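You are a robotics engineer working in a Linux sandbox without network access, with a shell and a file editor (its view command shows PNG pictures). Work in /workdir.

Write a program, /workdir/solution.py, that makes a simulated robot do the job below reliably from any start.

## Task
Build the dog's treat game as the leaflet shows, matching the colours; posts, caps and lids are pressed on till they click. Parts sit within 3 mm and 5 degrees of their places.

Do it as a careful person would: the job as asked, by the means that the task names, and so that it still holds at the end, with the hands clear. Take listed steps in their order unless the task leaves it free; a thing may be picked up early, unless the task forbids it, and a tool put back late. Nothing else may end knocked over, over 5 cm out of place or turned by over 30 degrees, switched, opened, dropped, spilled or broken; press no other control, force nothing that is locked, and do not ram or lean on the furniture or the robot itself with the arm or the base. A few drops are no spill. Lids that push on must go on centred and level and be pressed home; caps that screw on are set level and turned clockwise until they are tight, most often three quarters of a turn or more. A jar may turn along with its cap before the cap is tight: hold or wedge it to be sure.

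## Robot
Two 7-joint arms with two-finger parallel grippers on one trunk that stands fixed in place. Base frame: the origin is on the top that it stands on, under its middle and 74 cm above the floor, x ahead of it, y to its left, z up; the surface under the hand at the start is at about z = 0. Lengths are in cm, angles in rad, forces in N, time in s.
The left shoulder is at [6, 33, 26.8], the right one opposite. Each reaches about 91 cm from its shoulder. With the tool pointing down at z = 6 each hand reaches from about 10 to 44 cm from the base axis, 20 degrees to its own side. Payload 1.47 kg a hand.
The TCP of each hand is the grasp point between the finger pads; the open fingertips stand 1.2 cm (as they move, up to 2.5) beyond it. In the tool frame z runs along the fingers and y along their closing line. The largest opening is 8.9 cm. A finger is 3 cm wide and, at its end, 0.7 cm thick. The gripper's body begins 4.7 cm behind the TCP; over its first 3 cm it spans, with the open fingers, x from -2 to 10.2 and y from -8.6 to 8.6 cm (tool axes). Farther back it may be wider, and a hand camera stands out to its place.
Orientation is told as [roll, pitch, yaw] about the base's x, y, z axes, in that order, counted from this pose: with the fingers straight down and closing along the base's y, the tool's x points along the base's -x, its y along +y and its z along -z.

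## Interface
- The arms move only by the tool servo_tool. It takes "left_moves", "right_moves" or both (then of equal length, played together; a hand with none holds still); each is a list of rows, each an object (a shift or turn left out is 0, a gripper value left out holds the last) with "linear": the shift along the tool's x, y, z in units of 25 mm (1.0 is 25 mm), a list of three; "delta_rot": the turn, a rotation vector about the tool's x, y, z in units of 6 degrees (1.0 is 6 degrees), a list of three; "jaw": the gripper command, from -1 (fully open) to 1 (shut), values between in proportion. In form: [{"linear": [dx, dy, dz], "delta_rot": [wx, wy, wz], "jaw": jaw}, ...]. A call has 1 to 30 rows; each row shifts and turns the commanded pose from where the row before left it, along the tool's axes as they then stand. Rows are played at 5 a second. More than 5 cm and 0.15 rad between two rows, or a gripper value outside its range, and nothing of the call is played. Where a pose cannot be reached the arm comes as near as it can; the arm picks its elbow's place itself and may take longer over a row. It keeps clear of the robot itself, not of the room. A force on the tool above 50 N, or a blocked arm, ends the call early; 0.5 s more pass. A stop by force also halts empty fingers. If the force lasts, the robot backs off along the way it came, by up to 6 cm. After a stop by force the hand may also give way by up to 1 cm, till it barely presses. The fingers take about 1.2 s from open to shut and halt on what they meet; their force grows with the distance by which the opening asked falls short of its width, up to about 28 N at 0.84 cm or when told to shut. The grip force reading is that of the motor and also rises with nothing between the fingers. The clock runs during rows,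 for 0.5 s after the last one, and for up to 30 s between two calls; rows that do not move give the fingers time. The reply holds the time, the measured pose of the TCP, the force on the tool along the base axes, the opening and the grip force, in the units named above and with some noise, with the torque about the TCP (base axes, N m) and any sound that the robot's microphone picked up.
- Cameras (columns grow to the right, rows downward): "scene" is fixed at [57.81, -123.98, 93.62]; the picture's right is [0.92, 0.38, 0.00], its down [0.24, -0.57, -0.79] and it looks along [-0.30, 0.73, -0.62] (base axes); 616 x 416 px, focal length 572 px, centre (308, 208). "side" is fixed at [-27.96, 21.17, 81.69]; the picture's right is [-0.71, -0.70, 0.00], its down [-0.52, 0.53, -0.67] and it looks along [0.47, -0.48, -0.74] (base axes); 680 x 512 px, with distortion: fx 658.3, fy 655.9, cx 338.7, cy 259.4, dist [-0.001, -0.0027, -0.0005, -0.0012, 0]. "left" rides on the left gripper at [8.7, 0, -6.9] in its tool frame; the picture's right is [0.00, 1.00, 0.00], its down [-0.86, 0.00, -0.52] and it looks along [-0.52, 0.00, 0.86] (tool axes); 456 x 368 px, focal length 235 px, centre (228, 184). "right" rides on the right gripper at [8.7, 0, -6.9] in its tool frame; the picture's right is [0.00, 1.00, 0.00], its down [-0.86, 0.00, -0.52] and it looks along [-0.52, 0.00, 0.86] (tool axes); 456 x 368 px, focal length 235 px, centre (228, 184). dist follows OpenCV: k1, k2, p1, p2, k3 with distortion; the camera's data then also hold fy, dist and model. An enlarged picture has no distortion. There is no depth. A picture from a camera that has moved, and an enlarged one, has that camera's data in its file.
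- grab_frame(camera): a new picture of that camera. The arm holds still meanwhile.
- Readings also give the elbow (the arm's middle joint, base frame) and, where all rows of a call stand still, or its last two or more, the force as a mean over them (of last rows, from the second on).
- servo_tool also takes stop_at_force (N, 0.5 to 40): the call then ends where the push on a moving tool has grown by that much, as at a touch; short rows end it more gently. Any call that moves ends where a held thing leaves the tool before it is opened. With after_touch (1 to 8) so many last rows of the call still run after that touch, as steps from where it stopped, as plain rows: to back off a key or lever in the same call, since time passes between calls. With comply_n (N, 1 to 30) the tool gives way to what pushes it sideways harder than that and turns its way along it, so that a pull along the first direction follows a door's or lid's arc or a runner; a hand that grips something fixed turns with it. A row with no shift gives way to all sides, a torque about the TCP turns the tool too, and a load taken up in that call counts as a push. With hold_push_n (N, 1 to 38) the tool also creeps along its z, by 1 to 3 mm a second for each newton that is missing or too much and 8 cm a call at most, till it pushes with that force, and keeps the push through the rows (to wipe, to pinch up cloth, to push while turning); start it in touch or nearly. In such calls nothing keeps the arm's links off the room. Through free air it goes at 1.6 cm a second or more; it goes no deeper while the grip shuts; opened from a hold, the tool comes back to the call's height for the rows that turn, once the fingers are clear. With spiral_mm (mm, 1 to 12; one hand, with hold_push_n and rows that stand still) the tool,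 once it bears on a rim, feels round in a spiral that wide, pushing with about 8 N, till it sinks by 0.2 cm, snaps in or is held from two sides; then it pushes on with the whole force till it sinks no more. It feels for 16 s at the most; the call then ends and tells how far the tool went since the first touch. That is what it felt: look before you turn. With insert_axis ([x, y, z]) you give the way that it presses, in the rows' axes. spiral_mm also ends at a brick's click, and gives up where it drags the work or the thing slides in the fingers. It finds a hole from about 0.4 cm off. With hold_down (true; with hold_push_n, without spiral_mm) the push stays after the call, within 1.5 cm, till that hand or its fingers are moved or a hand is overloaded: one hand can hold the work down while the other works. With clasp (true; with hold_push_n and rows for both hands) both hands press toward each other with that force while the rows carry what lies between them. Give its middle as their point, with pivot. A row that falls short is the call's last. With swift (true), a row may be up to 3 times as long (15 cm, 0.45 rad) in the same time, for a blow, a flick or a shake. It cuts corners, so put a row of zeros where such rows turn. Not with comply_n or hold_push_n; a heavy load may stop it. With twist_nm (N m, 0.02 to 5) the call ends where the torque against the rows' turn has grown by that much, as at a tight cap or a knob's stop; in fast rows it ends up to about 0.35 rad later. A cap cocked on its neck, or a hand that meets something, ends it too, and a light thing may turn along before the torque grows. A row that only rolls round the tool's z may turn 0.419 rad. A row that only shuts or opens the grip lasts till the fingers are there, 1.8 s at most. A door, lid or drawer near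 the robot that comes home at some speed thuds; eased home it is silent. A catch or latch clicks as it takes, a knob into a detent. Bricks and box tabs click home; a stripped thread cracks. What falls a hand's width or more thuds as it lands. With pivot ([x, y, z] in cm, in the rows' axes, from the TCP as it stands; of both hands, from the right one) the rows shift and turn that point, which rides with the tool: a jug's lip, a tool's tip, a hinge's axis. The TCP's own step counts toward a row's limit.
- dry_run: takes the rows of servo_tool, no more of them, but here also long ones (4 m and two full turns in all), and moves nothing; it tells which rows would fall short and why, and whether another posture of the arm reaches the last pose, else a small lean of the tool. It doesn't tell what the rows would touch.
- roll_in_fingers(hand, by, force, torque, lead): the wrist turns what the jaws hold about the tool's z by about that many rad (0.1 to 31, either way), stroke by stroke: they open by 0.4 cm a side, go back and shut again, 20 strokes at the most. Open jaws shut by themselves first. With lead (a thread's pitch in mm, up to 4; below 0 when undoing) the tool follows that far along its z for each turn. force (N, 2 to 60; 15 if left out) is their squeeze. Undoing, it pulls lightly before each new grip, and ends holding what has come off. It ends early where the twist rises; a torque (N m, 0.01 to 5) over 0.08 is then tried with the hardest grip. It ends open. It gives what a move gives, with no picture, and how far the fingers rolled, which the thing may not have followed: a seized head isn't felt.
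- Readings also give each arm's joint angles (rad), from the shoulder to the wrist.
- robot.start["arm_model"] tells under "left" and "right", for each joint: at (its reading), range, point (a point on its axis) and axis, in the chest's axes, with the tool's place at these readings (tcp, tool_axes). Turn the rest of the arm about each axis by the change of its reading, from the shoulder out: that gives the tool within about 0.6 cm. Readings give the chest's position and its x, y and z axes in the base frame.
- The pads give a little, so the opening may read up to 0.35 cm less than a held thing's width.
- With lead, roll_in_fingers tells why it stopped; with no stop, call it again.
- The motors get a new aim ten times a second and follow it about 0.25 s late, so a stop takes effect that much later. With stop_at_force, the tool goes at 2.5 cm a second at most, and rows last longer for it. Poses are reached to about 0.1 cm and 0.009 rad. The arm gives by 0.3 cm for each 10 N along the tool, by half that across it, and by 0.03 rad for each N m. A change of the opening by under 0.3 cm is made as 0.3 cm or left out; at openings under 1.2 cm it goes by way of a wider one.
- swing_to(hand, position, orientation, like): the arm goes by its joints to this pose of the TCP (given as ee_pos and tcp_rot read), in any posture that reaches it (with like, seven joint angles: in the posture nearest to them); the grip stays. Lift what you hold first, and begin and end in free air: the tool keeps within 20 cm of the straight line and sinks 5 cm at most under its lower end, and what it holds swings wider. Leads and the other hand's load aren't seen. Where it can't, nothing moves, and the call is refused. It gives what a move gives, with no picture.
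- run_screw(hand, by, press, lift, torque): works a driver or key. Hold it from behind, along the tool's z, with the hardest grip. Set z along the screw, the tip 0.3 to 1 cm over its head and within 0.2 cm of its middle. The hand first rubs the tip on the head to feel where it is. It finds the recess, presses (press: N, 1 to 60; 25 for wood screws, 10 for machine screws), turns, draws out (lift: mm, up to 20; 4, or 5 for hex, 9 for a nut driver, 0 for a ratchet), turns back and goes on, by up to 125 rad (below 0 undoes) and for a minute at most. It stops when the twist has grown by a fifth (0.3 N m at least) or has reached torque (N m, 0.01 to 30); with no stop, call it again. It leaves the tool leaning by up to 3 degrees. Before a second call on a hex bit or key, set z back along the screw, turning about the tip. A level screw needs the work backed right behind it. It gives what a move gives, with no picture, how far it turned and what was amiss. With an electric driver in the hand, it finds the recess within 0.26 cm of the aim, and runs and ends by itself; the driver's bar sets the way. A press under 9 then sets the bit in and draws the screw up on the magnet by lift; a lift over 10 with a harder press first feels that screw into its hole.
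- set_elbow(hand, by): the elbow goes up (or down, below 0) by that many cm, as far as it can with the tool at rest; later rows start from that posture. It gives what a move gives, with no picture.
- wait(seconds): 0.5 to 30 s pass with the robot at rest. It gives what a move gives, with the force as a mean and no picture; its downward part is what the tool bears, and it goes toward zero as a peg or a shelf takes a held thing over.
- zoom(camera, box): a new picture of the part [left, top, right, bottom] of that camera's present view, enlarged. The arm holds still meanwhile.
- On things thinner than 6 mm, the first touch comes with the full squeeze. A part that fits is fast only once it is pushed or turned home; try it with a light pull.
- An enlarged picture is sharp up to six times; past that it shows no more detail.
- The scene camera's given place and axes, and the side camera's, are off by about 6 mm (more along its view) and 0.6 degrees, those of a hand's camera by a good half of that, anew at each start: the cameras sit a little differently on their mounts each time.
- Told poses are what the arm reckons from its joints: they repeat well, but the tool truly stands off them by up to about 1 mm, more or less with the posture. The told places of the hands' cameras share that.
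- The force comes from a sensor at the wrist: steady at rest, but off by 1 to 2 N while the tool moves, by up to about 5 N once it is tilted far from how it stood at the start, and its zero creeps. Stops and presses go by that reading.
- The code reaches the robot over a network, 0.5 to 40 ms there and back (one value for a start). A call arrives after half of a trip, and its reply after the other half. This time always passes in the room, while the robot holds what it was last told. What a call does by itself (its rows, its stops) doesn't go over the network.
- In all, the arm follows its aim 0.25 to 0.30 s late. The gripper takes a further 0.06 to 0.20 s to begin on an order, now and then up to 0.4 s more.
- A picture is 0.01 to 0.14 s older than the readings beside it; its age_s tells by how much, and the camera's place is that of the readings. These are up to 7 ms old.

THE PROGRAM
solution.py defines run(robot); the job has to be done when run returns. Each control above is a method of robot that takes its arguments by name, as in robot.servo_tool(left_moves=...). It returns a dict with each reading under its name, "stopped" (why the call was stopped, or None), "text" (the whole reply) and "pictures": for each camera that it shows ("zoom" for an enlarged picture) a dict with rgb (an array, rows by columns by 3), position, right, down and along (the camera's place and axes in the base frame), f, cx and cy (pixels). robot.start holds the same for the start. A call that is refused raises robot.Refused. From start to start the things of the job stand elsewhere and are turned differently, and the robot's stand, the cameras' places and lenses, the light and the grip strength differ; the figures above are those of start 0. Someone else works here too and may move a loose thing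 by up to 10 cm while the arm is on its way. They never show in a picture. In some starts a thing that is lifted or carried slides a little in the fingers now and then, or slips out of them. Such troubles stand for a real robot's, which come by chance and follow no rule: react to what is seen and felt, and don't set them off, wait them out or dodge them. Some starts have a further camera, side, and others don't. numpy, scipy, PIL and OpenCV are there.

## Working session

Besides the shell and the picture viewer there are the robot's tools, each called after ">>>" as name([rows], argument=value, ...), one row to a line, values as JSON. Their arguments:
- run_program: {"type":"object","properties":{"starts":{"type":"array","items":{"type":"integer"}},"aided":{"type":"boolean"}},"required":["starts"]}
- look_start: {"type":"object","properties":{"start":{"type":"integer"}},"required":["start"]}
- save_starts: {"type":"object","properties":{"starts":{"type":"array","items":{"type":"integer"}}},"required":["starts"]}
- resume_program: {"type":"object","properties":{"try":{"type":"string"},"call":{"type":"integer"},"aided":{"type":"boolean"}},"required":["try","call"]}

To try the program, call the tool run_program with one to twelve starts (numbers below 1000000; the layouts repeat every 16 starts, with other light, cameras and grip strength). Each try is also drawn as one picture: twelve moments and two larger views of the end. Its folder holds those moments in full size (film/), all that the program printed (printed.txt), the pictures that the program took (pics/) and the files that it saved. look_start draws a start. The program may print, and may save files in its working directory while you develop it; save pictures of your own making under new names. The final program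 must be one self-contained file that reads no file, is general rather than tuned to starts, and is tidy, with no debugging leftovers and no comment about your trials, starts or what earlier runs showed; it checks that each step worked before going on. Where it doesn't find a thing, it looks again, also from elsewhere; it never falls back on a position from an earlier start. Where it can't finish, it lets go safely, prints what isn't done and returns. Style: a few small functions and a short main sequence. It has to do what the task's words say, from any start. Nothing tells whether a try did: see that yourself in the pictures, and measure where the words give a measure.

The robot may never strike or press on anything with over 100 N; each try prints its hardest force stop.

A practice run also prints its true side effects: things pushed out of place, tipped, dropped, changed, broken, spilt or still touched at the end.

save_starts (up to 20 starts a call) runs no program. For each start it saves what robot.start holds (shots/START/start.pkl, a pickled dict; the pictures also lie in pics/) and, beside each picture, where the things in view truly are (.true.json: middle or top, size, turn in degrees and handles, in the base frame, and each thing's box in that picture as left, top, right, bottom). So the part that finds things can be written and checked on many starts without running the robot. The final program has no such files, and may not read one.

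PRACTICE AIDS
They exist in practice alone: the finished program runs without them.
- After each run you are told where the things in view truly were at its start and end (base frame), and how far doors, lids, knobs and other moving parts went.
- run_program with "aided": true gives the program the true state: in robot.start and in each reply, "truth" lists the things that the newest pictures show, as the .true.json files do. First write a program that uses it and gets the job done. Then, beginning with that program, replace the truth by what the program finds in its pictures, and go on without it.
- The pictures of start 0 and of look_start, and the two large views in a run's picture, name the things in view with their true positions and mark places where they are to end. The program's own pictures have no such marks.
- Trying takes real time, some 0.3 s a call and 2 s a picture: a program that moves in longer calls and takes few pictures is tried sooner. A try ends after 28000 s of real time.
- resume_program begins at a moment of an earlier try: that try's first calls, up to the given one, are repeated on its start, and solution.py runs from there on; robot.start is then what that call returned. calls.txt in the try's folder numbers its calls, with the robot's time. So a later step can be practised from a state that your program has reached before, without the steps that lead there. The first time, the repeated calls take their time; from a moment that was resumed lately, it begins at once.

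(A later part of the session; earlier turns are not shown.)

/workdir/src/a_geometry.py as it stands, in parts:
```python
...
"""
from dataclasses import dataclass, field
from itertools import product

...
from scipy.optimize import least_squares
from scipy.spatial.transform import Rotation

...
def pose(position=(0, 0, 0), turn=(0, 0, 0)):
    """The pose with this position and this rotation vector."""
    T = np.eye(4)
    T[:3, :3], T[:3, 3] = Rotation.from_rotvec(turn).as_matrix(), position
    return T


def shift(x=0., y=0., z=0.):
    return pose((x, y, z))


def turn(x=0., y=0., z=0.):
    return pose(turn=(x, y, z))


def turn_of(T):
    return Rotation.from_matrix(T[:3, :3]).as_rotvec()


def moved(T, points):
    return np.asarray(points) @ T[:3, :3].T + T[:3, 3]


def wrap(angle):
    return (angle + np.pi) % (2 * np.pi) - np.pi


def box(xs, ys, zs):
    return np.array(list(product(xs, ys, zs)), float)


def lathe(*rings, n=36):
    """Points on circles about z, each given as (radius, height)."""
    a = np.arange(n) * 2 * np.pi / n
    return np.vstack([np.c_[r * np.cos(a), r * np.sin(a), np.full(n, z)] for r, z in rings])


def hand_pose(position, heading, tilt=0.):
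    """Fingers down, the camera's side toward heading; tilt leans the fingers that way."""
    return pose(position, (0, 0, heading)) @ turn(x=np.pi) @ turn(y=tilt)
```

```bash
cd /workdir && grep -n -A9 "grip yellow post cap" runs/006_start0/printed.txt | cut -c1-260; grep -n -A8 "grip yellow post " runs/006_start0/printed.txt | head -10 | cut -c1-260; cat runs/009_start0/printed.txt | tail -20 | cut -c1-200; cat dev/e4.py
```

```text
48:grip yellow post cap t=189.3 p=[21.0, 0.03, 2.64] F=[0.0, 0.0, 0.2] M=[0.03, 0.01, 0.01] gap=3.82 g=28.3 stop=None []
49-lift t=191.5 p=[21.05, -0.13, 29.05] F=[0.0, -0.2, -0.3] M=[0.05, -0.01, 0.0] gap=3.82 g=27.8 stop=None []
50-arc right [ 31.2 -27.1  29. ] -1.58 err [ 0.08  0.09 -0.01] [-0.01, -0.78, 0.171, 2.498, 0.12, 1.422, -1.463] [-10.9, -31.9, 51.31] None
51-over t=197.0 p=[31.26, -27.04, 16.31] F=[-0.1, -0.5, -0.4] M=[0.09, -0.02, 0.01] gap=3.82 g=27.8 stop=None []
52-lower t=199.0 p=[31.28, -27.07, 15.56] F=[-0.4, -0.4, 0.3] M=[0.06, -0.03, 0.01] gap=3.82 g=27.6 stop=stopped in row 7 (right hand): the force on the tool changed by as much as was asked; the commanded pose now lies on the row's line, as far along as the to
53-lower t=200.6 p=[31.27, -27.1, 15.55] F=[0.3, -0.1, 0.6] M=[0.07, -0.01, 0.01] gap=3.82 g=27.6 stop=stopped in row 5 (right hand): the force on the tool changed by as much as was asked; the commanded pose now lies on the row's line, as far along as the tool
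54-lower t=202.5 p=[31.36, -27.08, 15.58] F=[-0.5, -0.5, 0.9] M=[0.09, -0.03, 0.01] gap=3.82 g=27.9 stop=stopped in row 7 (right hand): the force on the tool changed by as much as was asked; the commanded pose now lies on the row's line, as far along as the to
55-lower t=204.9 p=[31.29, -27.14, 15.53] F=[-0.4, -0.3, 0.7] M=[0.07, 0.0, 0.02] gap=3.82 g=28.0 stop=stopped in row 9 (right hand): the force on the tool changed by as much as was asked; the commanded pose now lies on the row's line, as far along as the tool
56-open t=206.1 p=[31.29, -27.14, 15.52] F=[-0.1, -0.2, -0.1] M=[0.04, -0.02, 0.01] gap=6.01 g=0.0 stop=None []
57-   TRUTH [('treat game board', [27.3, -27.0, 1.4], -91.0, 0, [0.0, 2.7]), ('yellow post cap', [31.3, -28.4, 12.7], -91.0, 48, [10.6, 14.8])]
3:grip yellow post t=22.2 p=[22.6, 8.76, 11.55] F=[0.1, -0.2, 0.0] M=[0.03, -0.01, 0.0] gap=2.99 g=27.9 stop=None []
4-lift t=23.8 p=[22.6, 8.73, 29.04] F=[-0.2, -0.2, -0.4] M=[0.05, -0.05, 0.01] gap=2.99 g=28.3 stop=None []
5-arc right [ 31.2 -27.1  29. ] -1.58 err [-0.17 -0.01 -0.08] [-0.023, -0.801, 0.182, 2.51, 0.127, 1.421, -1.468] [-11.41, -31.7, 50.88] None
6-over t=30.1 p=[31.25, -27.02, 15.22] F=[-0.1, 0.0, -0.7] M=[0.02, -0.02, 0.01] gap=2.99 g=28.3 stop=None []
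7-lower t=32.5 p=[31.29, -27.08, 14.01] F=[0.0, 0.0, -0.9] M=[0.01, -0.01, 0.01] gap=2.99 g=27.6 stop=stopped in row 9 (right hand): the force on the tool changed by as much as was asked; the commanded pose now lies on the row's line, as far along as the tool 
8-lower t=35.0 p=[31.36, -27.0, 12.53] F=[-4.0, -0.9, 11.8] M=[-0.06, 0.32, -0.06] gap=2.99 g=27.6 stop=None []
9-lower t=37.6 p=[31.34, -26.96, 11.14] F=[-11.6, -1.6, 26.4] M=[-0.04, 0.33, 0.0] gap=2.99 g=28.0 stop=None ['heard: snap']
10-lower t=40.2 p=[31.37, -26.94, 9.08] F=[-10.8, -1.7, 26.3] M=[-0.02, 0.37, 0.03] gap=2.99 g=27.7 stop=None []
11-open t=42.0 p=[31.33, -26.96, 9.07] F=[0.1, 0.0, 0.0] M=[0.0, 0.02, 0.01] gap=5.0 g=0.1 stop=None []
--
2 [-1.8  1.8  0.1] [0. 0. 0.] [0.07, -0.408, 0.456, 2.543, 0.204, 0.986, -1.702] 46.3
3 [-2.1  2.3  0.5] [0. 0. 0.] [0.072, -0.403, 0.454, 2.541, 0.201, 0.984, -1.698] 47.7
4 [-2.   2.  -0.2] [ 3. -2.  0.] [0.073, -0.403, 0.452, 2.538, 0.199, 0.99, -1.696] 49.1
5 [-1.9  2.6 -0.1] [ 3. -2.  0.] [0.075, -0.4, 0.45, 2.536, 0.195, 0.99, -1.695] 50.5
6 [-1.8  2.6 -0.3] [ 5. -2.  0.] [0.077, -0.398, 0.449, 2.534, 0.194, 0.991, -1.693] 51.8
7 [-1.9  3.   0.2] [ 5. -2.  0.] [0.079, -0.396, 0.447, 2.534, 0.192, 0.988, -1.691] 53.2
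z
0 [-2.1  3.   1.3] [ 5. -2.  0.] [0.08, -0.394, 0.447, 2.536, 0.192, 0.984, -1.691] 54.0
1 [-2.   3.2  2.3] [ 5. -2.  0.] [0.08, -0.393, 0.447, 2.539, 0.192, 0.981, -1.691] 54.8
2 [-2.3  3.1  3.5] [ 5. -2.  0.] [0.08, -0.391, 0.449, 2.541, 0.192, 0.977, -1.691] 55.5
3 [-2.2  3.   3.5] [ 5. -2.  0.] [0.08, -0.391, 0.449, 2.541, 0.192, 0.977, -1.691] 56.3
4 [-1.9  2.9  4.7] [ 5. -2.  0.] [0.08, -0.389, 0.449, 2.543, 0.192, 0.974, -1.691] 57.1
5 [-2.   3.   5.7] [ 5. -2.  0.] [0.08, -0.387, 0.449, 2.545, 0.192, 0.969, -1.689] 57.9
6 [-2.   3.   5.6] [ 5. -2.  0.] [0.08, -0.387, 0.449, 2.545, 0.192, 0.97, -1.689] 58.6
7 [-1.9  2.7  3.7] [ 5. -2.  0.] [0.08, -0.391, 0.447, 2.541, 0.192, 0.976, -1.691] 59.4
8 [-1.9  3.1  2.8] [ 5. -2.  0.] [0.08, -0.393, 0.447, 2.539, 0.192, 0.979, -1.691] 60.2
9 [-2.1  3.   1.6] [ 5. -2.  0.] [0.08, -0.394, 0.445, 2.538, 0.192, 0.983, -1.691] 61.0
10 [-2.2  2.7  1.2] [ 5. -2.  0.] [0.08, -0.394, 0.445, 2.538, 0.192, 0.986, -1.691] 61.8
11 [-2.1  3.   0.6] [ 5. -2.  0.] [0.08, -0.396, 0.445, 2.536, 0.192, 0.986, -1.691] 62.5
{'position': array([31.3 , -7.49, 24.83]), 'right': array([ 0.874 ,  0.4859, -0.0113]), 'down': array([ 0.4194, -0.7423,  0.5226]), 'along': array([ 0.2456, -0.4614, -0.8526]), 'f': 234.7, 'cx': 228.0
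def run(robot):
    b = B(robot); h='right'
    b.go('left', [46,-5,32]); b.arc('left', [40,38,35], np.pi/2)
    b.go(h,[7,-73,30]); by=np.radians(-60.7); R=down(by)
    b.arc(h,[35.2,-15,29],by)
    p=np.array([35.2,-15,18.]); b.go(h,p,R); p,R=b.pose(h)
    def show(k):
        q,Q=b.pose(h); print(k,np.round(R.T@(q-p)*10,1), np.round(Rot.from_matrix(R.T@Q).as_rotvec()*1000,0), b.r['right_joint angles'],b.r['time_s'])
    print('swing')
    for ax in range(2):
      for k in range(8):
        try:
            b.upd(robot.swing_to(hand=h,position=(p+R[:,ax]*0.02*k).tolist(),orientation=rpy(R),like=b.r['right_joint angles'])); show(k)
        except robot.Refused as e: print(e)
    print(b.r['text'][-300:])
    print('park')
    def mm(x,y,z): return {'linear':[x/25,y/25,z/25]}
    def deg(x,y,z): return {'delta_rot':[x/6,y/6,z/6]}
    for ax in range(2):
      for k in range(8):
        w=np.array([0,2,0]) if ax==0 else np.array([2,0,0])
        b.upd(robot.servo_tool(right_moves=[deg(*w),mm(0,0,-6),deg(*-w),mm(0,0,6)])); show(k)
    print('z')
    for k in range(12):
        b.upd(robot.servo_tool(right_moves=[mm(0,0,1 if k<6 else -1)])); show(k)
    pic=robot.grab_frame(camera=h)['pictures'][h]; print({k:v for k,v in pic.items() if k!='rgb'})
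```

```bash
cd /workdir && cp -r src src_old && python3 - <<'E'
s=open('src/a_geometry.py').read()
s=s.replace("from dataclasses import dataclass, field\n","from dataclasses import dataclass\n").replace("from scipy.spatial.transform","from scipy.spatial import ConvexHull\nfrom scipy.spatial.transform")
s=s.replace('''def moved(T''','''def heading_of(direction):
    return np.arctan2(direction[1], direction[0])


def moved(T''')
open('src/a_geometry.py','w').write(s)
E
cat > src/b_kit.py <<'E'


# ---------------------------------------------------------------- the kit and the hand
# A part's frame has its origin in the middle of its foot, z up and x along its slot or pins.
# The board's x runs along the row of sockets.

SOCKETS = {'red': -9.6, 'yellow': 0., 'blue': 9.6}
SOCKET_ROW, WELL_ROW, BOARD_TOP = 4., -4.2, 2.7


@dataclass
class Kind:
    symmetry: int           # turns about z that leave it the same; 0 for a round one
    width: float = 0.       # between the fingers
    grip: float = 0.        # height at which the pads take it
    seat: float = 0.        # height of its foot in the finished game
    depth: float = 0.       # how far it sinks from the first touch to there
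    edge: float = 0.        # from its axis to the edge that goes in first; below 0 if it goes over its mate
    hover: float = 0.       # from this far above, the camera sees it and its place apart
    press_gap: float = 0.   # opening of the fingertips that press it home; 0 if it does not click


KINDS = {
    'board': Kind(1),
    'post': Kind(2, 3.0, 9.8, 0.9, 1.8, 2.12, 12., 1.3),
    'tube': Kind(2, 4.4, 8.6, 4.25, 2.5, 0., 7.5),
    'cap': Kind(4, 3.8, 1.0, 11.3, 1.6, -2.2, 6.5, 1.3),
    'lid': Kind(0, 5.0, 1.0, 13.05, 1.2, -2.25, 8.5, 2.2),
    'cup': Kind(0, 1.86, 4.1, 2.2, 0.5, 2.5, 11.),
}


@dataclass
class Piece:
    """A convex solid, or a hole in one, whose outline is looked for in the pictures."""
    corners: np.ndarray
    colour: str
    hole: bool = False


def square(half, *heights):
    return box((-half, half), (-half, half), heights)


def board_pieces(colour):
    pieces = [Piece(box((-14.5, 14.5), (-8.5, 8.5), (0.3, BOARD_TOP)), colour)]
    for name, x in SOCKETS.items():
        pieces += [Piece(square(half, BOARD_TOP) + (x, SOCKET_ROW, 0), name, hole)
                   for half, hole in ((2.2, False), (1.56, True))]
    return pieces


def tube_pieces(colour):
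    bosses = [moved(shift(z=6.5) @ turn(y=side * np.pi / 2), lathe((0.8, 2.15), (0.8, 3.1))) for side in (1, -1)]
    return [Piece(lathe((2.2, 10)), colour), Piece(lathe((1.93, 10)), colour, True),
            Piece(lathe((2.2, 0), (2.2, 0.8)), colour)] + [Piece(boss, colour) for boss in bosses]


SHAPES = {
    'board': board_pieces,
    'post': lambda colour: [Piece(square(1.486, 0.01, 11.99), colour)],
    'tube': tube_pieces,
    'cap': lambda colour: [Piece(square(1.885, 0.01, 1.99), colour)],
    'lid': lambda colour: [Piece(lathe((2.5, 0), (2.5, 1.5)), colour)],
    'cup': lambda colour: [Piece(lathe((2.5, 0), (2.5, 1.2), (1.7, 3.1)), colour),
                           Piece(lathe((0.93, 3), (0.93, 4.6)), colour)],
}


class Thing:
    def __init__(self, name, colour, place=None):
        self.name, self.colour, self.kind = name, colour, KINDS[name]
        self.pieces = SHAPES[name](colour)
        self.corners = np.vstack([piece.corners for piece in self.pieces])
        self.middle, self.height = (self.corners.min(0) + self.corners.max(0)) / 2, self.corners[:, 2].max()
        pins = box((-4.5, 4.5), (0,), (6.5,)) if name == 'tube' else self.corners[:0]
        self.faces = np.unique(ConvexHull(np.vstack([self.corners, pins])).equations.round(3), axis=0)
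        self.place = None if place is None else shift(*place, self.kind.seat)   # on the board
        self.pose = None
        self.on_board = self.clicked = False

    def __str__(self):
        return self.name if self.name in ('board', 'tube') else f'{self.colour} {self.name}'

    def centre(self):
        return moved(self.pose, self.middle)

    def upright(self):
        return self.pose[2, 2] > 0.9

    def distance(self, points):
        """About how far each point lies outside the thing."""
        return (moved(inv(self.pose), points) @ self.faces[:, :3].T + self.faces[:, 3]).max(1)


def parts_in_order():
    sockets = [(colour, (x, SOCKET_ROW)) for colour, x in SOCKETS.items()]
    between = [(x / 2, SOCKET_ROW) for x in SOCKETS.values() if x]
    return ([Thing('post', *socket) for socket in sockets] + [Thing('tube', 'pale', place) for place in between]
            + [Thing('cap', *socket) for socket in sockets] + [Thing('lid', 'orange', place) for place in between]
            + [Thing('cup', 'green', (x, WELL_ROW)) for x in SOCKETS.values()])


def tip_depth(gap):
    """How far the fingertips stand beyond the TCP."""
    return np.interp(gap, (1.8, 3.8, 5, 6.5, 8.9), (2.5, 2.4, 2.26, 1.97, 1.2))


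def finger_boxes(gap):
    """The fingers as ranges of x, y and z in the tool's frame."""
    y, tip = gap / 2, tip_depth(gap)
    one = [((-1.5, 1.5), (y, y + 0.8), (tip - 1.7, tip)), ((-1.5, 1.5), (y, y + 1.9), (tip - 4.2, tip - 1.7)),
           ((-2, 2), (y, y + 4.2), (-8, tip - 4.7))]
    return one + [(xs, (-ys[1], -ys[0]), zs) for xs, ys, zs in one]


@lru_cache
def hand_points(gap):
    """Points that fill the fingers, the hand's body and its camera."""
    body = [((-6.2, 4), (-6, 6), (-22, -7.7)), ((2, 10.2), (-2.2, 2.2), (-13, -4.7))]
    return np.vstack([box(*(np.linspace(a, b, min(5, int((b - a) / 0.9) + 2)) for a, b in ranges))
                      for ranges in finger_boxes(gap) + body])
E
sed -i 's/^from itertools import product/from functools import lru_cache\nfrom itertools import product/' src/a_geometry.py
cat > src/c_vision.py <<'E'


# ---------------------------------------------------------------- seeing

# Typical values of log(red / green) and log(blue / green).
COLOURS = {
    'grey': [(0, 0), (-0.07, 0.04), (0.04, -0.08), (-0.06, 0.2)],
    'table': [(-0.16, 0.09), (-0.24, 0.17)],
    'wood': [(0.14, -0.24), (0.21, -0.38), (0.28, -0.5)],
    'red': [(0.55, 0.02), (0.95, -0.1)],
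    'orange': [(0.38, -0.33), (0.46, -0.62), (0.56, -0.95)],
    'yellow': [(0.11, -0.6), (0.16, -1.05)],
    'green': [(-0.45, -0.28), (-0.8, -0.52)],
    'blue': [(-0.29, 0.38), (-0.58, 0.54)],
}


def camera_pose(picture):
    axes = np.array([picture['right'], picture['down'], picture['along']]).T
    return pose(picture['position'], Rotation.from_matrix(axes).as_rotvec())


def sample(image, uv):
    uv = np.float32(uv)
    flat = uv.reshape(-1, uv.shape[-2], 2)
    values = [cv2.remap(image, flat[i:i + 30000], None, cv2.INTER_LINEAR) for i in range(0, len(flat), 30000)]
    return np.concatenate(values).reshape(uv.shape[:-1] + image.shape[2:])


class View:
    """A picture with its camera, and each pixel's colour by name."""

    def __init__(self, picture, arm=None):
        self.arm, self.told = arm, camera_pose(picture)
        self.f, self.centre = picture['f'], np.array([picture['cx'], picture['cy']]) - 0.5
        self.rgb = cv2.GaussianBlur(np.float32(picture['rgb']), (0, 0), 0.7)
        self.size = np.array(self.rgb.shape[1::-1])
        log = np.log(self.rgb + 6)
        a, b = log[..., 0] - log[..., 1], log[..., 2] - log[..., 1]
        nearest = np.argmin([np.min([np.hypot(a - p, b - q) for p, q in typical], 0)
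                             for typical in COLOURS.values()], 0)
        self.maps = {name: np.float32(nearest == i) for i, name in enumerate(COLOURS)}
        self.maps['pale'] = np.log(self.rgb.min(2) + 10) / 0.3
        self.clear = np.ones(self.size[::-1], np.float32)   # 0 where the fingers hide the scene
        for ranges in finger_boxes(arm.gap + 0.2) if arm else []:
            cv2.fillConvexPoly(self.clear, self.polygon(moved(arm.pose, box(*ranges))), 0)

    def camera(self):
        return self.told @ self.arm.mount_error if self.arm else self.told

    def project(self, points):
        q = moved(inv(self.camera()), points)
        return q[..., :2] / np.maximum(q[..., 2:], 0.5) * self.f + self.centre

    def shows(self, uv, margin=3):
        return ((uv > margin) & (uv < self.size - 1 - margin)).all(-1)

    def sees(self, thing):
        """The share of the thing that is in the picture and not behind the fingers."""
        return sample(self.clear, self.project(moved(thing.pose, thing.corners))).mean()

    def scale(self, point):
        """Pixels for each cm at that point."""
        return self.f / norm(point - self.told[:3, 3])

    def polygon(self, points):
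        return cv2.convexHull(np.int32(np.clip(self.project(points), -3e4, 3e4).round()))

    def depth(self, thing, piece):
        """Orders pieces from back to front; everything else stands in front of the board."""
        return 1e4 if thing.name == 'board' else norm(moved(thing.pose, piece.corners.mean(0)) - self.told[:3, 3])

    def paint(self, things):
        """For each pixel the depth and the colour of the foremost opaque piece."""
        depth, colour = np.full(self.size[::-1], 1e5, np.float32), np.zeros(self.size[::-1], np.uint8)
        pieces = [(thing, piece) for thing in things for piece in thing.pieces if piece.colour != 'pale']
        for thing, piece in sorted(pieces, key=lambda pair: -self.depth(*pair)):
            polygon = self.polygon(moved(thing.pose, piece.corners))
            cv2.fillConvexPoly(depth, polygon, self.depth(thing, piece))
            cv2.fillConvexPoly(colour, polygon, 0 if piece.hole else list(COLOURS).index(piece.colour))
        return depth * self.clear, colour * np.uint8(self.clear)

    def outline(self, thing, others=()):
        """Yields each piece's colour, the points of its outline that should show, and their outward normals."""
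        depth, colour = self.paint([thing, *others])
        for piece in thing.pieces:
            uv = self.project(moved(thing.pose, piece.corners))
            order = cv2.convexHull(np.float32(uv), returnPoints=False)[:, 0]
            uv, corners = uv[order], piece.corners[np.r_[order, order[0]]]
            length = np.r_[0, np.cumsum(norm(np.diff(corners, axis=0), axis=1))]
            along = np.arange(0.1, length[-1], max(0.2, length[-1] / 150))
            points = np.column_stack([np.interp(along, length, c) for c in corners.T])
            way = (np.roll(uv, -1, 0) - uv)[np.searchsorted(length, along) - 1]
            normals = way[:, ::-1] * (1, -1) / (norm(way, axis=1)[:, None] + 1e-9) * (-1 if piece.hole else 1)
            uv = self.project(moved(thing.pose, points))
            keep = self.shows(uv, 5)
            points, normals, uv = points[keep], normals[keep], uv[keep]
            inner, outer = (tuple(np.int32((uv + side * normals).round()).T[::-1]) for side in (-2, 3))
            keep = depth[inner] > self.depth(thing, piece) - 0.01
            if piece.colour != 'pale':
                keep &= colour[outer] != list(COLOURS).index(piece.colour)
            if keep.any():
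                yield piece.colour, points[keep], normals[keep]

    def edges(self, uv, normals, colour, reach):
        """Where that colour ends along each normal, within reach pixels, and whether it does."""
        steps = np.arange(-reach - 3, reach + 3.1, 0.5)
        rays = uv[:, None] + normals[:, None] * steps[:, None]
        values = sample(self.maps[colour], rays)
        drop = np.clip(values[:, :-6] - values[:, 6:], 0, None)
        best = np.argmax(np.minimum(drop, 1) * (1 - 0.5 * (steps[3:-3] / (reach + 2)) ** 2) + 0.01 * drop, 1)
        found = drop[np.arange(len(uv)), best] > (0.2 if colour == 'pale' else 0.45)
        rgb = sample(self.rgb, rays)
        contrast, at = norm(rgb[:, 2:] - rgb[:, :-2], axis=2) ** 3, steps[3:-3][best]
        for _ in range(2):
            weights = contrast * (abs(steps[1:-1] - at[:, None]) <= 1.6) + 1e-9
            at = weights @ steps[1:-1] / weights.sum(1)
        return uv + normals * at[:, None], found & self.shows(uv + normals * at[:, None])

    def evidence(self, colour, known):
        """For each pixel: 1 where it speaks for a further thing of that colour, -1 where against."""
        maps = self.maps
        if colour == 'pale':
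            size = int(self.f / 14) | 1
            level, table = (cv2.blur(m, (2 * size, 2 * size)) for m in (maps['table'] * maps['pale'], maps['table']))
            thin = cv2.morphologyEx(maps['pale'], cv2.MORPH_TOPHAT, np.ones((size, size)))
            paler = cv2.dilate(np.minimum(thin, maps['pale'] - level / (table + 1e-6)), np.ones((3, 3)))
            return np.clip(paler * 2 - 0.5, -0.5, 1) * np.clip(table * 4 - 0.6, 0, 1) * self.clear
        votes = 1.2 * maps[colour] - 0.2 - 0.8 * (maps['table'] + (colour != 'wood') * maps['wood'])
        taken = np.uint8(self.paint(known)[1] == list(COLOURS).index(colour))
        return votes * (cv2.dilate(taken, np.ones((5, 5))) == 0) * self.clear


# How far a thing may be off its expected pose: shifts along x, y and z, and turns about them.
ON_TABLE = (1, 1, 0.05, 0.003, 0.003, 0.3)
ROUGHLY = (1, 1, 0.3, 0.05, 0.05, 0.3)
IN_HAND = (0.5, 0.1, 0.3, 0.01, 0.1, 0.02)


def fit(thing, views, others, spread, reach=0.6, axes=np.eye(4), camera_spread=()):
    """Moves the thing till its outline lies on the edges seen; returns the share of it that does.

    With camera_spread the error in the mounting of the views' camera is found along with it.
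    """
    frame = pose(thing.centre(), turn_of(axes))
    start, spread = inv(frame) @ thing.pose, np.r_[spread, camera_spread]
    x, share = np.zeros(len(spread)), 0.

    def misses(x):
        thing.pose = frame @ pose(x[:3], x[3:6]) @ start
        if camera_spread:
            views[0].arm.mount_error = pose(x[6:9], x[9:])
        return np.concatenate([((view.project(moved(thing.pose, points)) - edges) * normals).sum(1) / scale
                               for view, points, normals, edges, scale in seen])

    for reach in (reach, reach / 2, 0.2, 0.1):
        seen, wanted = [], 0
        for view in views:
            scale = view.scale(thing.centre())
            for colour, points, normals in view.outline(thing, others):
                uv = view.project(moved(thing.pose, points))
                edges, found = view.edges(uv, normals, colour, max(2, round(reach * scale)))
                seen.append((view, points[found], normals[found], edges[found], scale))
                wanted += len(points)
        if sum(len(s[1]) for s in seen) < 12:
            return 0.
        x = least_squares(lambda x: np.r_[misses(x) / 0.02, x / spread], x, loss='cauchy',
                          f_scale=max(1, reach / 0.1), x_scale=spread, max_nfev=25, ftol=1e-4).x
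        tolerance = np.concatenate([np.full(len(s[1]), max(0.06, 1.2 / s[4])) for s in seen])
        share = np.sum(abs(misses(x)) < tolerance) / wanted
    return share


def probes(thing):
    """Groups of points on the thing: the colour that should show, the points, and how to sum them up."""
    if thing.name == 'tube':
        return [('pale', lathe((2.07, 10), n=14), np.mean), ('pale', lathe((1.5, 0.5), n=8), np.mean),
                ('pale', box((-3.8, -2.9, -2.4, 2.4, 2.9, 3.8), [0], [6.5]), np.mean)]
    groups = []
    for piece in thing.pieces:
        middle = piece.corners.mean(0)
        corners = piece.corners[::max(1, len(piece.corners) // 12)] - middle
        if piece.colour == thing.colour:
            points = np.vstack([middle + corners * size for size in (0.85, 0.55, 0.2)])
            groups += [(piece.colour, points, np.mean)] * (3 if thing.name == 'board' else 1)
        elif not piece.hole:
            groups.append((piece.colour, middle + lathe((1.2, 0), (1.9, 0), (2.6, 0), n=8), np.max))
    return groups


def search(thing, views, others, around, radius, rest=np.eye(4)):
    """The likeliest pose of the thing lying like rest on the table, and its score (1 at best)."""
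    groups = probes(thing)
    votes = [{colour: view.evidence(colour, others) for colour in {group[0] for group in groups}} for view in views]
    line = np.arange(-radius, radius, 1.2 if thing.name == 'board' else 0.5)
    places = box(line + around[0], line + around[1], [0])
    for other in others:
        if other.name == thing.name == 'tube':
            places = places[norm((places - other.centre())[:, :2], axis=1) > 3.5]

    def scores(places, T, groups):
        total, weight = 0., 0.6
        for view, vote in zip(views, votes):
            for colour, points, sum_up in groups:
                uv = view.project(places[:, None] + moved(T, points))
                total += sum_up(sample(vote[colour], uv), 1) / len(groups)
                weight += sample(view.clear, uv).mean(1) / len(groups)
        return total / weight

    colour, points, _ = groups[0]
    if thing.name != 'tube':
        points = points.mean(0) + (points - points.mean(0))[::3] * 0.5
    places = places[np.argsort(-scores(places, rest, [(colour, points, np.mean)]))[:300]]
    symmetry = thing.kind.symmetry if rest[2, 2] > 0.9 else 1
    turns = [turn(z=yaw) @ rest for yaw in np.arange(0, 2 * np.pi / symmetry, np.pi / 18)] if symmetry else [rest]
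    table = np.array([scores(places, T, groups) for T in turns])
    i, j = np.unravel_index(np.argmax(table), table.shape)
    return pose(places[j]) @ turns[i], table[i, j]


def fit_best(thing, starts, *arguments, **options):
    """Fits the thing from each of these poses and keeps the best."""
    results = []
    for thing.pose in starts:
        results.append((fit(thing, *arguments, **options), thing.pose))
    share, thing.pose = max(results, key=lambda result: result[0])
    return share


def find_slot(post, view):
    """Turns the post's frame so that its x runs along the slot, which looks unlike the prongs' ends."""
    def shade(xs, ys):
        return sample(view.rgb, view.project(moved(post.pose, box(xs, ys, [post.height]))))

    outer, inner = (-1.2, -0.9, 0.9, 1.2), (-0.2, 0, 0.2)
    prongs = np.median(shade(outer, outer), 0)
    along, across = (norm(shade(*cells) - prongs, axis=1).mean() for cells in ((outer, inner), (inner, outer)))
    log('slot', round(along), round(across))  #D
    if across > along:
        post.pose = post.pose @ turn(z=np.pi / 2)
E
cat > src/d_arm.py <<'E'


# ---------------------------------------------------------------- the arms

class Trouble(Exception):
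    """A step did not work; it may be tried again after a new look."""


def rows_along(poses, step, bend):
    """Rows of servo_tool that lead through the poses, in whole mm and half degrees as the arm takes them."""
    rows, now = [], poses[0]
    for a, b in zip(poses, poses[1:]):
        change = inv(a) @ b
        n = int(max(norm(change[:3, 3]) / step, norm(turn_of(change)) / bend)) + 1
        for share in np.arange(1, n + 1) / n:
            rest = inv(now) @ a @ pose(change[:3, 3] * share, turn_of(change) * share)
            way, degrees = (rest[:3, 3] * 10).round() / 10, (np.degrees(turn_of(rest)) * 2).round() / 2
            rows.append({'linear': (way / 2.5).tolist(), 'delta_rot': (degrees / 6).tolist()})
            now = now @ pose(way, np.radians(degrees))
    return rows


class Arm:
    REACH = 63.5    # from the shoulder to the wrist

    def __init__(self, robot, side):
        self.robot, self.side = robot, side
        self.sign = 1 if side == 'left' else -1
        self.shoulder = np.array([6., 33. * self.sign, 0.])
        self.mount_error, self.calibrated, self.parked, self.clicks = np.eye(4), False, False, 0
        self.read(robot.start)

    def read(self, reply):
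        def reading(name):
            return np.array(reply[f'{self.side}_{name}'])
        self.pose = pose(reading('ee_pos'), Rotation.from_euler('xyz', reading('tcp_rot')).as_rotvec()) @ turn(y=np.pi)
        self.gap, self.joints = float(reading('finger_gap')), reading('joint angles')
        self.clicks += 'snap' in reply['text']
        log_reply(self, reply)  #D
        return reply['stopped']

    def play(self, rows, **options):
        """Plays the rows; returns why they were cut short, if they were."""
        self.parked = False
        for i in range(0, len(rows), 30):
            stopped = self.read(self.robot.servo_tool(**{self.side + '_moves': rows[i:i + 30]}, **options))
            if stopped:
                return stopped

    def move(self, *poses, step=3.5, bend=0.13, **options):
        return self.play(rows_along([self.pose, *poses], step, bend), **options)

    def go(self, *poses, **options):
        """Moves through free air, and makes sure of arriving."""
        stopped = self.move(*poses, **options)
        if stopped or norm((self.pose - poses[-1])[:3, 3]) > 0.8:
            raise Trouble(stopped or f'the {self.side} hand fell short of its aim')

    def grip(self, gap):
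        self.play([{'jaw': float(np.clip(1 - 2 * gap / 8.9, -1, 1))}])

    def look(self):
        return View(self.robot.grab_frame(camera=self.side)['pictures'][self.side], self)

    def zoom(self, view, points, margin=0.8):
        """An enlarged picture of these points; view is the camera's present one."""
        uv = np.clip(view.project(points), 0, view.size)
        span = np.ptp(uv, axis=0) + 2 * margin * view.scale(points.mean(0))
        size = view.size * np.clip((span / view.size).max(), 0.2, 1)
        corner = np.clip((uv.min(0) + uv.max(0) - size) / 2, 0, view.size - size)
        reply = self.robot.zoom(camera=self.side, box=[int(v) for v in (*corner, *(corner + size))])
        return View(reply['pictures']['zoom'], self)

    def polar(self, T):
        """Radius, azimuth and height about the shoulder; the wrist's twist; the fingers' lean."""
        x, y, z = T[:3, 3] - self.shoulder
        azimuth = np.arctan2(y, x)
        R = turn(z=-azimuth) @ T @ turn(x=np.pi)
        axis = np.cross((0, 0, 1), R[:3, 2])
        lean = axis * np.arccos(np.clip(R[2, 2], -1, 1)) / max(norm(axis), 1e-9)
        return np.r_[np.hypot(x, y), azimuth, z, turn_of(turn(*-lean) @ R)[2], lean[:2]]

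    def from_polar(self, radius, azimuth, z, twist=0., lean_x=0., lean_y=0.):
        return (pose(self.shoulder, (0, 0, azimuth)) @ pose((radius, 0, z), (lean_x, lean_y, 0))
                @ turn(z=twist) @ turn(x=np.pi))

    def headroom(self, T):
        """How far the hand can rise from this pose."""
        x, y, z = moved(T, (0, 0, -24.7)) - self.shoulder
        return np.sqrt(max(self.REACH ** 2 - (np.hypot(x, y) - 7.6) ** 2, 0)) + 26.8 - z

    def arc(self, start, goal, height):
        """Poses that lead up to height, or as near as the arm can, round the shoulder and down to goal."""
        a, b = self.polar(start), self.polar(goal)
        if start is self.pose:
            wound = self.sign * self.joints[6]
            a[3] = wound + wrap(a[3] - wound)
        a[2], b[2] = max(a[2], height), max(b[2], height)
        poses = [self.from_polar(*v) for v in np.linspace(a, b, 9)]
        return [shift(z=min(0, self.headroom(T))) @ T for T in poses] + [goal]

    def travel(self, goal, height=32.):
        self.go(*self.arc(self.pose, goal, height))

    def reaches(self, poses):
        rows = rows_along([self.pose, *poses], step=100, bend=3)
        try:
            return 'every row is in reach' in self.robot.dry_run(**{self.side + '_moves': rows})['text']
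        except self.robot.Refused:
            return False

    def raise_elbow(self):
        self.read(self.robot.set_elbow(hand=self.side, by=30))

    def park(self, away_from):
        spots = [self.from_polar(28, azimuth * self.sign, 45) for azimuth in (0.25, 0.7, 1.2)]
        self.travel(next((T for T in spots if norm((T[:3, 3] - away_from)[:2]) > 36), spots[-1]), height=42)
        self.parked = True
E
cat > src/e_bench.py <<'E'


# ---------------------------------------------------------------- what stands where

class Bench:
    """The arms, the kit as last seen, and the pictures that show which space is free."""

    def __init__(self, robot):
        self.robot = robot
        self.arms = [Arm(robot, side) for side in ('left', 'right')]
        self.board, self.parts = Thing('board', 'wood'), parts_in_order()
        self.overviews = []

    def others(self, thing):
        return [other for other in (self.board, *self.parts) if other is not thing and other.pose is not None]

    def seat(self, part):
        return self.board.pose @ part.place

    def use(self, arm):
        for other in self.arms:
            if other is not arm and not other.parked:
                other.park(self.board.centre())
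        return arm

    def nearest_arm(self, point):
        return self.use(min(self.arms, key=lambda arm: abs(norm(point - arm.shoulder) - 36) + 8 * arm.parked))

    def overview(self, point, aside=0., height=36.):
        """A picture of that spot from high above, a little from the side if asked."""
        arm = self.nearest_arm(point)
        radius, azimuth = arm.polar(pose(point))[:2]
        arm.travel(arm.from_polar(np.clip(radius - 10, 24, 60), azimuth + aside, height, 0, 0, -0.45), height)
        return arm.look()

    def fit_board(self, views, held=None, spread=ON_TABLE, **options):
        """Finds the board anew near where it was; what is built on it moves along."""
        before = self.board.pose
        self.board.pose = pose((*before[:2, 3], 0), (0, 0, heading_of(before[:, 0])))
        share = fit(self.board, views, self.others(self.board), spread, **options)
        log_fit(self, self.board, views, share)  #D
        if share < 0.6:
            self.board.pose = before
        for part in self.parts:
            if part.on_board:
                part.pose = self.board.pose @ inv(before) @ part.pose
        return share >= 0.6

    def calibrate(self, arm):
        """Finds how the hand's camera sits on its mount, from three pictures of the board."""
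        radius, azimuth = arm.polar(self.board.pose)[:2]
        arm.grip(0)
        views = []
        for twist in (-1.5, 0, 1.5):
            arm.travel(arm.from_polar(radius, azimuth, 21, twist), 32 if twist < 0 else 21)
            views.append(arm.look())
            views.append(arm.zoom(views[-1], moved(self.board.pose, square(5, BOARD_TOP))))
        if not self.fit_board(views, spread=(1, 1, 0.01, 0.001, 0.001, 0.1), reach=1.2,
                              camera_spread=(0.4, 0.4, 0.4, 0.01, 0.01, 0.01)):
            arm.mount_error = np.eye(4)
            raise Trouble('the board is not where it was')
        arm.calibrated = True
        log('mount', arm.mount_error[:3, 3], np.degrees(turn_of(arm.mount_error)))  #D

    def find(self, part, views, around, radius):
        """Looks for a loose part in these pictures; it keeps its old pose if it is not there."""
        before, others = part.pose, self.others(part)
        start, score = search(part, views, others, around, radius)
        yaws = (0, 0.5, -0.5) if part.name == 'post' else (0,)
        views = [view for view in views if view.arm.calibrated] or views
        share = fit_best(part, [start @ turn(z=yaw) for yaw in yaws], views, others, ON_TABLE) if score > 0.2 else 0
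        log('find', part, score, share, start[:2, 3])  #D
        if share < 0.35:
            part.pose = before
        return share >= 0.35

    def crowding(self, T, gap, part):
        """A cost for how near the hand comes to other things, and to space that was not seen to be free."""
        points = moved(T, hand_points(gap))
        cost = 1e3 * (points[:, 2].min() < 0.1)
        for other in self.others(part):
            near = points[norm(points - other.centre(), axis=1) < norm(other.corners - other.middle, axis=1).max() + 3]
            if len(near):
                room = other.distance(near).min()
                cost += 2 * max(0, 1.5 - room) ** 2 + 30 * (room < 0.2)
        points = points[(points[:, 2] > 4) & (points[:, 2] < 27)][::3]
        if len(points):
            cost += 20 * np.mean(sum(sample(view.free, view.project(points)) for view in self.overviews) < 0.5)
        return cost


def find_board(bench):
    """Looks out from both hands and from the fixed cameras, turning further till the board shows."""
    robot, board, views = bench.robot, bench.board, []
    for arm in bench.arms:
        arm.move(shift(z=np.clip(34 - arm.pose[2, 3], 0, max(0, arm.headroom(arm.pose)))) @ arm.pose)
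        arm.grip(0)
    for azimuth in (0, 0.6, -0.4):
        for arm in bench.arms:
            arm.travel(arm.from_polar(33, azimuth * arm.sign, 45, 0, 0, -0.54), 42)
            arm.raise_elbow()
            views.append(arm.look())
        views += [View(robot.grab_frame(camera=name)['pictures'][name])
                  for name in ('scene', 'side') if name in robot.start['pictures']]
        board.pose, score = search(board, views, [], (35, 0), 75)
        log('board', score)  #D
        if score > 0.35:
            return views
    raise Trouble('the board was not found')


def survey(bench):
    """Finds the board and the parts round it."""
    views = find_board(bench)
    for spot in ((28, -4, 0), (-28, -4, 0), (0, 0, 0)):
        views.append(bench.overview(moved(bench.board.pose, spot)))
    if not bench.fit_board(views[-1:], spread=ROUGHLY, reach=2):
        raise Trouble('the board was not made out')
    bench.calibrate(views[-1].arm)
    for part in bench.parts:
        bench.find(part, [view for view in views if view.arm], bench.board.centre(), 60)
    for view in views:
        table = cv2.morphologyEx(view.maps['table'], cv2.MORPH_OPEN, np.ones((5, 5)))
        view.free = np.maximum(table, cv2.dilate(np.float32(view.paint(bench.others(None))[1] > 0), np.ones((7, 7))))
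    bench.overviews = views
E
cat > src/f_steps.py <<'E'


# ---------------------------------------------------------------- planning

@dataclass
class Plan:
    arm: Arm
    grasp: np.ndarray       # the tool's pose at the part
    release: np.ndarray     # the tool's pose at the part's new place


def open_gap(part):
    return part.kind.width + 2


def grasps(part):
    """Yields poses of the tool that take the part, each with a cost."""
    kind, upright = part.kind, part.upright()
    point = moved(part.pose, (0, 0, kind.grip))
    floor = point[2] - 0.8 if upright and part.name in ('tube', 'cup') else 0.25
    if part.name == 'tube':
        yaws = [half + off for half in (0, np.pi) for off in (0, 0.3, -0.3)]
    else:
        yaws = np.arange(0, 2 * np.pi, np.pi / (2 if kind.symmetry else 6))
    for yaw, tilt in product(yaws, (0, 0.2, -0.2, 0.4, -0.4, 0.55, -0.55)):
        T = hand_pose(point, heading_of(part.pose[:, 0]) + yaw, tilt) @ shift(z=0.8 - tip_depth(kind.width))
        lowest = point[2] - 0.8 * np.cos(tilt) - 1.5 * abs(np.sin(tilt))
        yield shift(z=max(0, floor - lowest)) @ T, 10 * abs(tilt) + 4 * abs(np.sin(2 * yaw)) * (part.name == 'tube')


def alike(part, T):
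    """The poses in which the part would look the same as at T."""
    n = part.kind.symmetry or 12
    return [T @ turn(z=2 * np.pi * i / n) for i in range(n)]


def plan_move(bench, part, targets):
    """Chooses the arm and the grasp that bring the part to one of these poses with the most room."""
    costs = {}

    def cost(arm, T, gap):
        radius, _, _, twist = arm.polar(T)[:4]
        if abs(twist) > 2.7 or arm.headroom(T) < 15 or norm((moved(T, (0, 0, -24.7)) - arm.shoulder)[:2]) < 15:
            return 1e3
        key = T.round(2).tobytes()
        if key not in costs:
            costs[key] = bench.crowding(T, gap, part)
        return costs[key] + 0.2 * twist ** 2 + max(0, radius - 55) / 10

    options = []
    for arm, (grasp, strain) in product(bench.arms, grasps(part)):
        first = strain + cost(arm, grasp, open_gap(part)) + 3 * arm.parked
        for target in targets if first < 1e3 else []:
            release = target @ inv(part.pose) @ grasp
            options.append((first + cost(arm, release, part.kind.width + 1), Plan(arm, grasp, release)))
    for total, plan in sorted(options, key=lambda option: option[0])[:40]:
        arm = plan.arm
        if total < 1e3 and bench.use(arm).reaches([
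                *arm.arc(arm.pose, before(plan.grasp), 32), plan.grasp,
                *arm.arc(plan.grasp, plan.release, carry_height(part))]):
            log('plan', part, arm.side, total, arm.polar(plan.grasp), arm.polar(plan.release))  #D
            return plan
        log('no reach', arm.side, total, arm.polar(plan.grasp), arm.polar(plan.release))  #D
    raise Trouble('no hand can bring it there')


def before(grasp):
    return grasp @ shift(z=-9)


def carry_height(part):
    return max(32, part.kind.grip + 23)


# ---------------------------------------------------------------- the steps

def look_round(bench, part):
    """Looks for the part from above: where it was, then round the board."""
    spots = [] if part.pose is None else [part.centre()] * 2
    spots += list(moved(bench.board.pose, lathe((30, 0), n=8)))
    views = []
    for i, spot in enumerate(spots):
        views.append(bench.overview(spot * (1, 1, 0), aside=0.25 * (i % 2)))
        if bench.find(part, views[-2:], spot, 35):
            return
    part.pose = None
    raise Trouble('it was not found')


def aim(bench, part, targets):
    """Brings an open hand over the part and returns a plan that rests on a close look at it."""
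    for _ in range(4):
        plan = plan_move(bench, part, targets)
        arm, expected = plan.arm, part.pose
        if not arm.calibrated:
            bench.calibrate(arm)
        arm.grip(open_gap(part))
        arm.travel(before(plan.grasp))
        view = arm.look()
        if not bench.find(part, [view], part.centre(), 13):
            look_round(bench, part)
            continue
        for other in bench.others(part)[1:]:
            if not other.on_board and view.sees(other) > 0.8:
                bench.find(other, [view], other.centre(), 12)
        close = arm.zoom(view, moved(part.pose, part.corners))
        share = fit(part, [close], bench.others(part), ON_TABLE, reach=0.4)
        if part.name == 'post':
            find_slot(part, close)
        log_fit(bench, part, [close], share)  #D
        plan = plan_move(bench, part, targets)
        change = inv(arm.pose) @ before(plan.grasp)
        if share > 0.4 and plan.arm is arm and norm(change[:3, 3]) < 2.5 and norm(turn_of(change)) < 0.4:
            return plan
    raise Trouble('it was not made out')


def pick(part, plan):
    """Takes the part; returns its pose in the tool's frame."""
    arm = plan.arm
    arm.go(before(plan.grasp))
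    arm.go(plan.grasp @ shift(z=-4), stop_at_force=6)
    arm.go(plan.grasp, step=0.5, stop_at_force=5)
    arm.grip(0)
    if abs(arm.gap - part.kind.width) > 0.4:
        raise Trouble(f'the fingers closed to {arm.gap:.1f} cm')
    held = inv(arm.pose) @ part.pose
    across = np.array([0., 1., 0.])
    return shift(y=-moved(held, (0, 0, part.kind.grip))[1]) @ held


def mate_of(bench, part):
    """The post that a cap goes on, or the tube that a lid goes on."""
    name = {'cap': 'post', 'lid': 'tube'}.get(part.name)
    return next((other for other in bench.parts if other.name == name and other.place[0, 3] == part.place[0, 3]), None)


def sight(bench, arm, part, held):
    """From above its place, measures how the part lies in the hand and where exactly it has to go."""
    view, mate = arm.look(), mate_of(bench, part)
    part.pose = arm.pose @ held
    close = arm.zoom(view, moved(part.pose, part.corners))
    share = fit(part, [close], bench.others(part), IN_HAND, axes=arm.pose)
    if part.name == 'post':
        find_slot(part, close)
    log_fit(bench, part, [close], share, inv(arm.pose) @ part.pose, held)  #D
    if share < 0.4:
        raise Trouble('it was not made out in the hand')
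    below = arm.zoom(view, moved(bench.seat(part), square(3, part.kind.depth)))
    if not bench.fit_board([view, below], spread=(1, 1, 0.1, 0.003, 0.003, 0.1)):
        raise Trouble('the board is not where it was')
    seat = bench.seat(part)
    if mate:
        share = fit(mate, [below], bench.others(mate), (0.3, 0.3, 0.03, 0.02, 0.003, 0.01), 0.4, seat)
        log_fit(bench, mate, [below], share, inv(bench.seat(mate)) @ mate.pose)  #D
        if share > 0.4:
            seat[:2, 3] = moved(mate.pose, (0, 0, mate.height))[:2]
    return inv(arm.pose) @ part.pose, seat


def insert(arm, part, held, seat, attempt):
    """Dips one edge of the leaning part in, draws it against the wall, rights it and lowers it."""
    kind = part.kind
    if kind.symmetry:
        seat = max(alike(part, seat), key=lambda T: np.trace(T.T[:3, :3] @ (arm.pose @ held)[:3, :3]))
    else:
        held = held @ turn(z=heading_of((inv(arm.pose @ held) @ seat)[:, 0]))
    ways = [(1, 0, 0), (-1, 0, 0)] if part.name == 'lid' else list(square(0.5 ** 0.5, 0))
    ways.sort(key=lambda way: norm(moved(seat, way) - arm.shoulder))
    way = np.array(ways[attempt % len(ways)])
    edge, lean = shift(*way * abs(kind.edge)), 0.11 * bool(kind.edge)
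    mouth = seat @ shift(z=kind.depth) @ edge

    def at(lean, aside, height):
        return (mouth @ shift(*way * aside * np.sign(kind.edge)) @ shift(z=height)
                @ turn(*np.cross((0, 0, 1), way) * lean) @ inv(held @ edge))

    def height():
        return (inv(mouth) @ arm.pose @ held @ edge)[2, 3]

    def where(what):  #D
        T = inv(mouth) @ arm.pose @ held @ edge  #D
        log(what, way, T[:3, 3] * 10, np.degrees(turn_of(T)))  #D
    arm.go(at(lean, -0.22, 2), step=2)
    arm.go(at(lean, -0.22, 0.5), step=0.5)
    where('over')  #D
    if kind.edge:
        arm.move(at(lean, -0.22, -0.45), step=0.1, stop_at_force=3)
        where('dipped')  #D
        dip = height()
        arm.move(at(lean, 0.18, dip), at(0, 0.18, dip), step=0.1, bend=0.02, stop_at_force=10)
        where('righted')  #D
    arm.move(at(0, 0, min(height(), 0.5) - 0.1), at(0, 0, -kind.depth - 0.4), step=0.2,
             stop_at_force=15 if kind.press_gap else 4)
    where('lowered')  #D
    return height() < -0.5 * kind.depth


def let_go(arm, part):
    arm.grip(part.kind.width + 1.2)
    arm.go(shift(z=8) @ arm.pose, step=2)


def put_in(bench, part):
    """Brings the part from where it stands to its place in the game."""
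    plan = aim(bench, part, alike(part, bench.seat(part)))
    arm, clicks = plan.arm, plan.arm.clicks
    held = pick(part, plan)
    above = shift(z=part.kind.depth + part.kind.hover) @ plan.release
    arm.go(shift(z=3) @ arm.pose, step=1)
    arm.travel(above, carry_height(part))
    for attempt in range(4):
        held, seat = sight(bench, arm, part, held)
        if insert(arm, part, held, seat, attempt):
            part.pose, part.on_board, part.clicked = arm.pose @ held, True, arm.clicks > clicks
            let_go(arm, part)
            return arm
        arm.go(shift(z=2) @ arm.pose, above, step=2)
    raise Trouble('it did not go in')


def press_home(bench, arm, part):
    """Presses on the part with the fingertips, harder each time, till it clicks."""
    gap, clicks = part.kind.press_gap, arm.clicks
    top = np.r_[moved(part.pose, (0, 0, part.height))[:2], part.kind.seat + part.height]
    row = heading_of(bench.board.pose[:, 0])
    quarter = np.pi / 2 * round(wrap(heading_of(arm.pose[:, 0]) - row) / (np.pi / 2))
    home = hand_pose(top + (0, 0, tip_depth(gap)), row + quarter)
    arm.grip(gap)
    arm.go(shift(z=2) @ home, step=2)
    for force in (22, 32, 40):
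        arm.move(shift(z=-1.8) @ home, step=0.2, stop_at_force=force)
        log('pressed', force, arm.pose[2, 3] - home[2, 3], arm.clicks - clicks)  #D
        if arm.clicks > clicks:
            part.clicked = True
            break
    arm.go(shift(z=6) @ home, step=2)


def check(bench, arm, part):
    view = arm.look()
    part.pose = min(alike(part, bench.seat(part)), key=lambda T: norm(T - part.pose))
    close = arm.zoom(view, moved(part.pose, part.corners))
    bench.fit_board([view])
    share = fit(part, [close], bench.others(part), (0.5, 0.5, 0.3, 0.05, 0.05, 0.1))
    log_fit(bench, part, [close], share, inv(bench.seat(part)) @ part.pose)  #D


def run(robot):
    bench = Bench(robot)
    survey(bench)
    for part in bench.parts:
        log('=====', part)  #D
        try:
            if part.pose is None:
                look_round(bench, part)
            arm = put_in(bench, part)
            if part.kind.press_gap and not part.clicked:
                press_home(bench, arm, part)
            check(bench, arm, part)
            arm.go(shift(z=max(0, 26 - arm.pose[2, 3])) @ arm.pose)
            arm.raise_elbow()
        except Trouble as trouble:
            print(f'{part}: {trouble}')
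            return
    for arm in bench.arms:
        arm.park(bench.board.centre())
E
cat > dev/debug.py <<'E'


# ---- debugging
np.set_printoptions(precision=2,suppress=True,linewidth=200)
_L={'n':0,'t':0,'truth':[],'pic':0}
def log(*a):
    with open('log.txt','a') as f: f.write(' '.join(f'{x:.2f}' if isinstance(x,(float,np.floating)) else str(x) for x in a)+'\n')
def log_reply(arm,r):
    _L['t']=r['time_s']
    extra=[l for l in r['text'].split('\n') if not l.startswith(('left','right','chest','time_s')) and l.strip()]
    h=arm.side
    with open('moves.txt','a') as f: f.write(f"t={r['time_s']} {h} p={r[h+'_ee_pos']} F={r[h+'_force']} gap={r[h+'_finger_gap']} q={r[h+'_joint angles']} el={r[h+'_elbow']} {(r['stopped'] or '')[:200]} {extra}\n")
    if (r['stopped'] and 'as much as was asked' not in r['stopped']) or any('heard' in e for e in extra): log('   !',f"t={r['time_s']}",(r['stopped'] or '')[:110],[e[:80] for e in extra if 'heard' in e])
def log_fit(bench,thing,views,share,*Ts):
    _L['pic']+=1
    log(f"fit#{_L['pic']} t={_L['t']}",thing,share,thing.centre(),np.degrees(heading_of(thing.pose[:,0])),*[f"{T[:3,3]}{np.degrees(turn_of(T if T[2,2]>0 else turn(x=np.pi)@T))}" for T in Ts])
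    v=views[-1]; im=np.clip(v.rgb,0,255).astype(np.uint8)[...,::-1].copy()
    for c,P,n in v.outline(thing,bench.others(thing)):
        for u in v.project(moved(thing.pose,P)): cv2.circle(im,tuple(int(k) for k in np.round(u)),1,(255,0,255),-1)
    cv2.imwrite(f"fit{_L['pic']:03d}.jpg",im)
E
cat > dev/build.py <<'E'
import sys,glob
s=''.join(open(f).read() for f in sorted(glob.glob('/workdir/src/*.py')))
if 'final' in sys.argv: s=''.join(l for l in s.splitlines(True) if not l.rstrip().endswith('#D'))
else: s+=open('/workdir/dev/debug.py').read()
for f in sys.argv[1:]:
    if f.endswith('.py'): s+='\n\n'+open(f).read()
open('/workdir/solution.py','w').write(s); compile(s,'solution.py','exec'); print(len(s.splitlines()),'lines')
E
python3 dev/build.py
```

```text
955 lines
```

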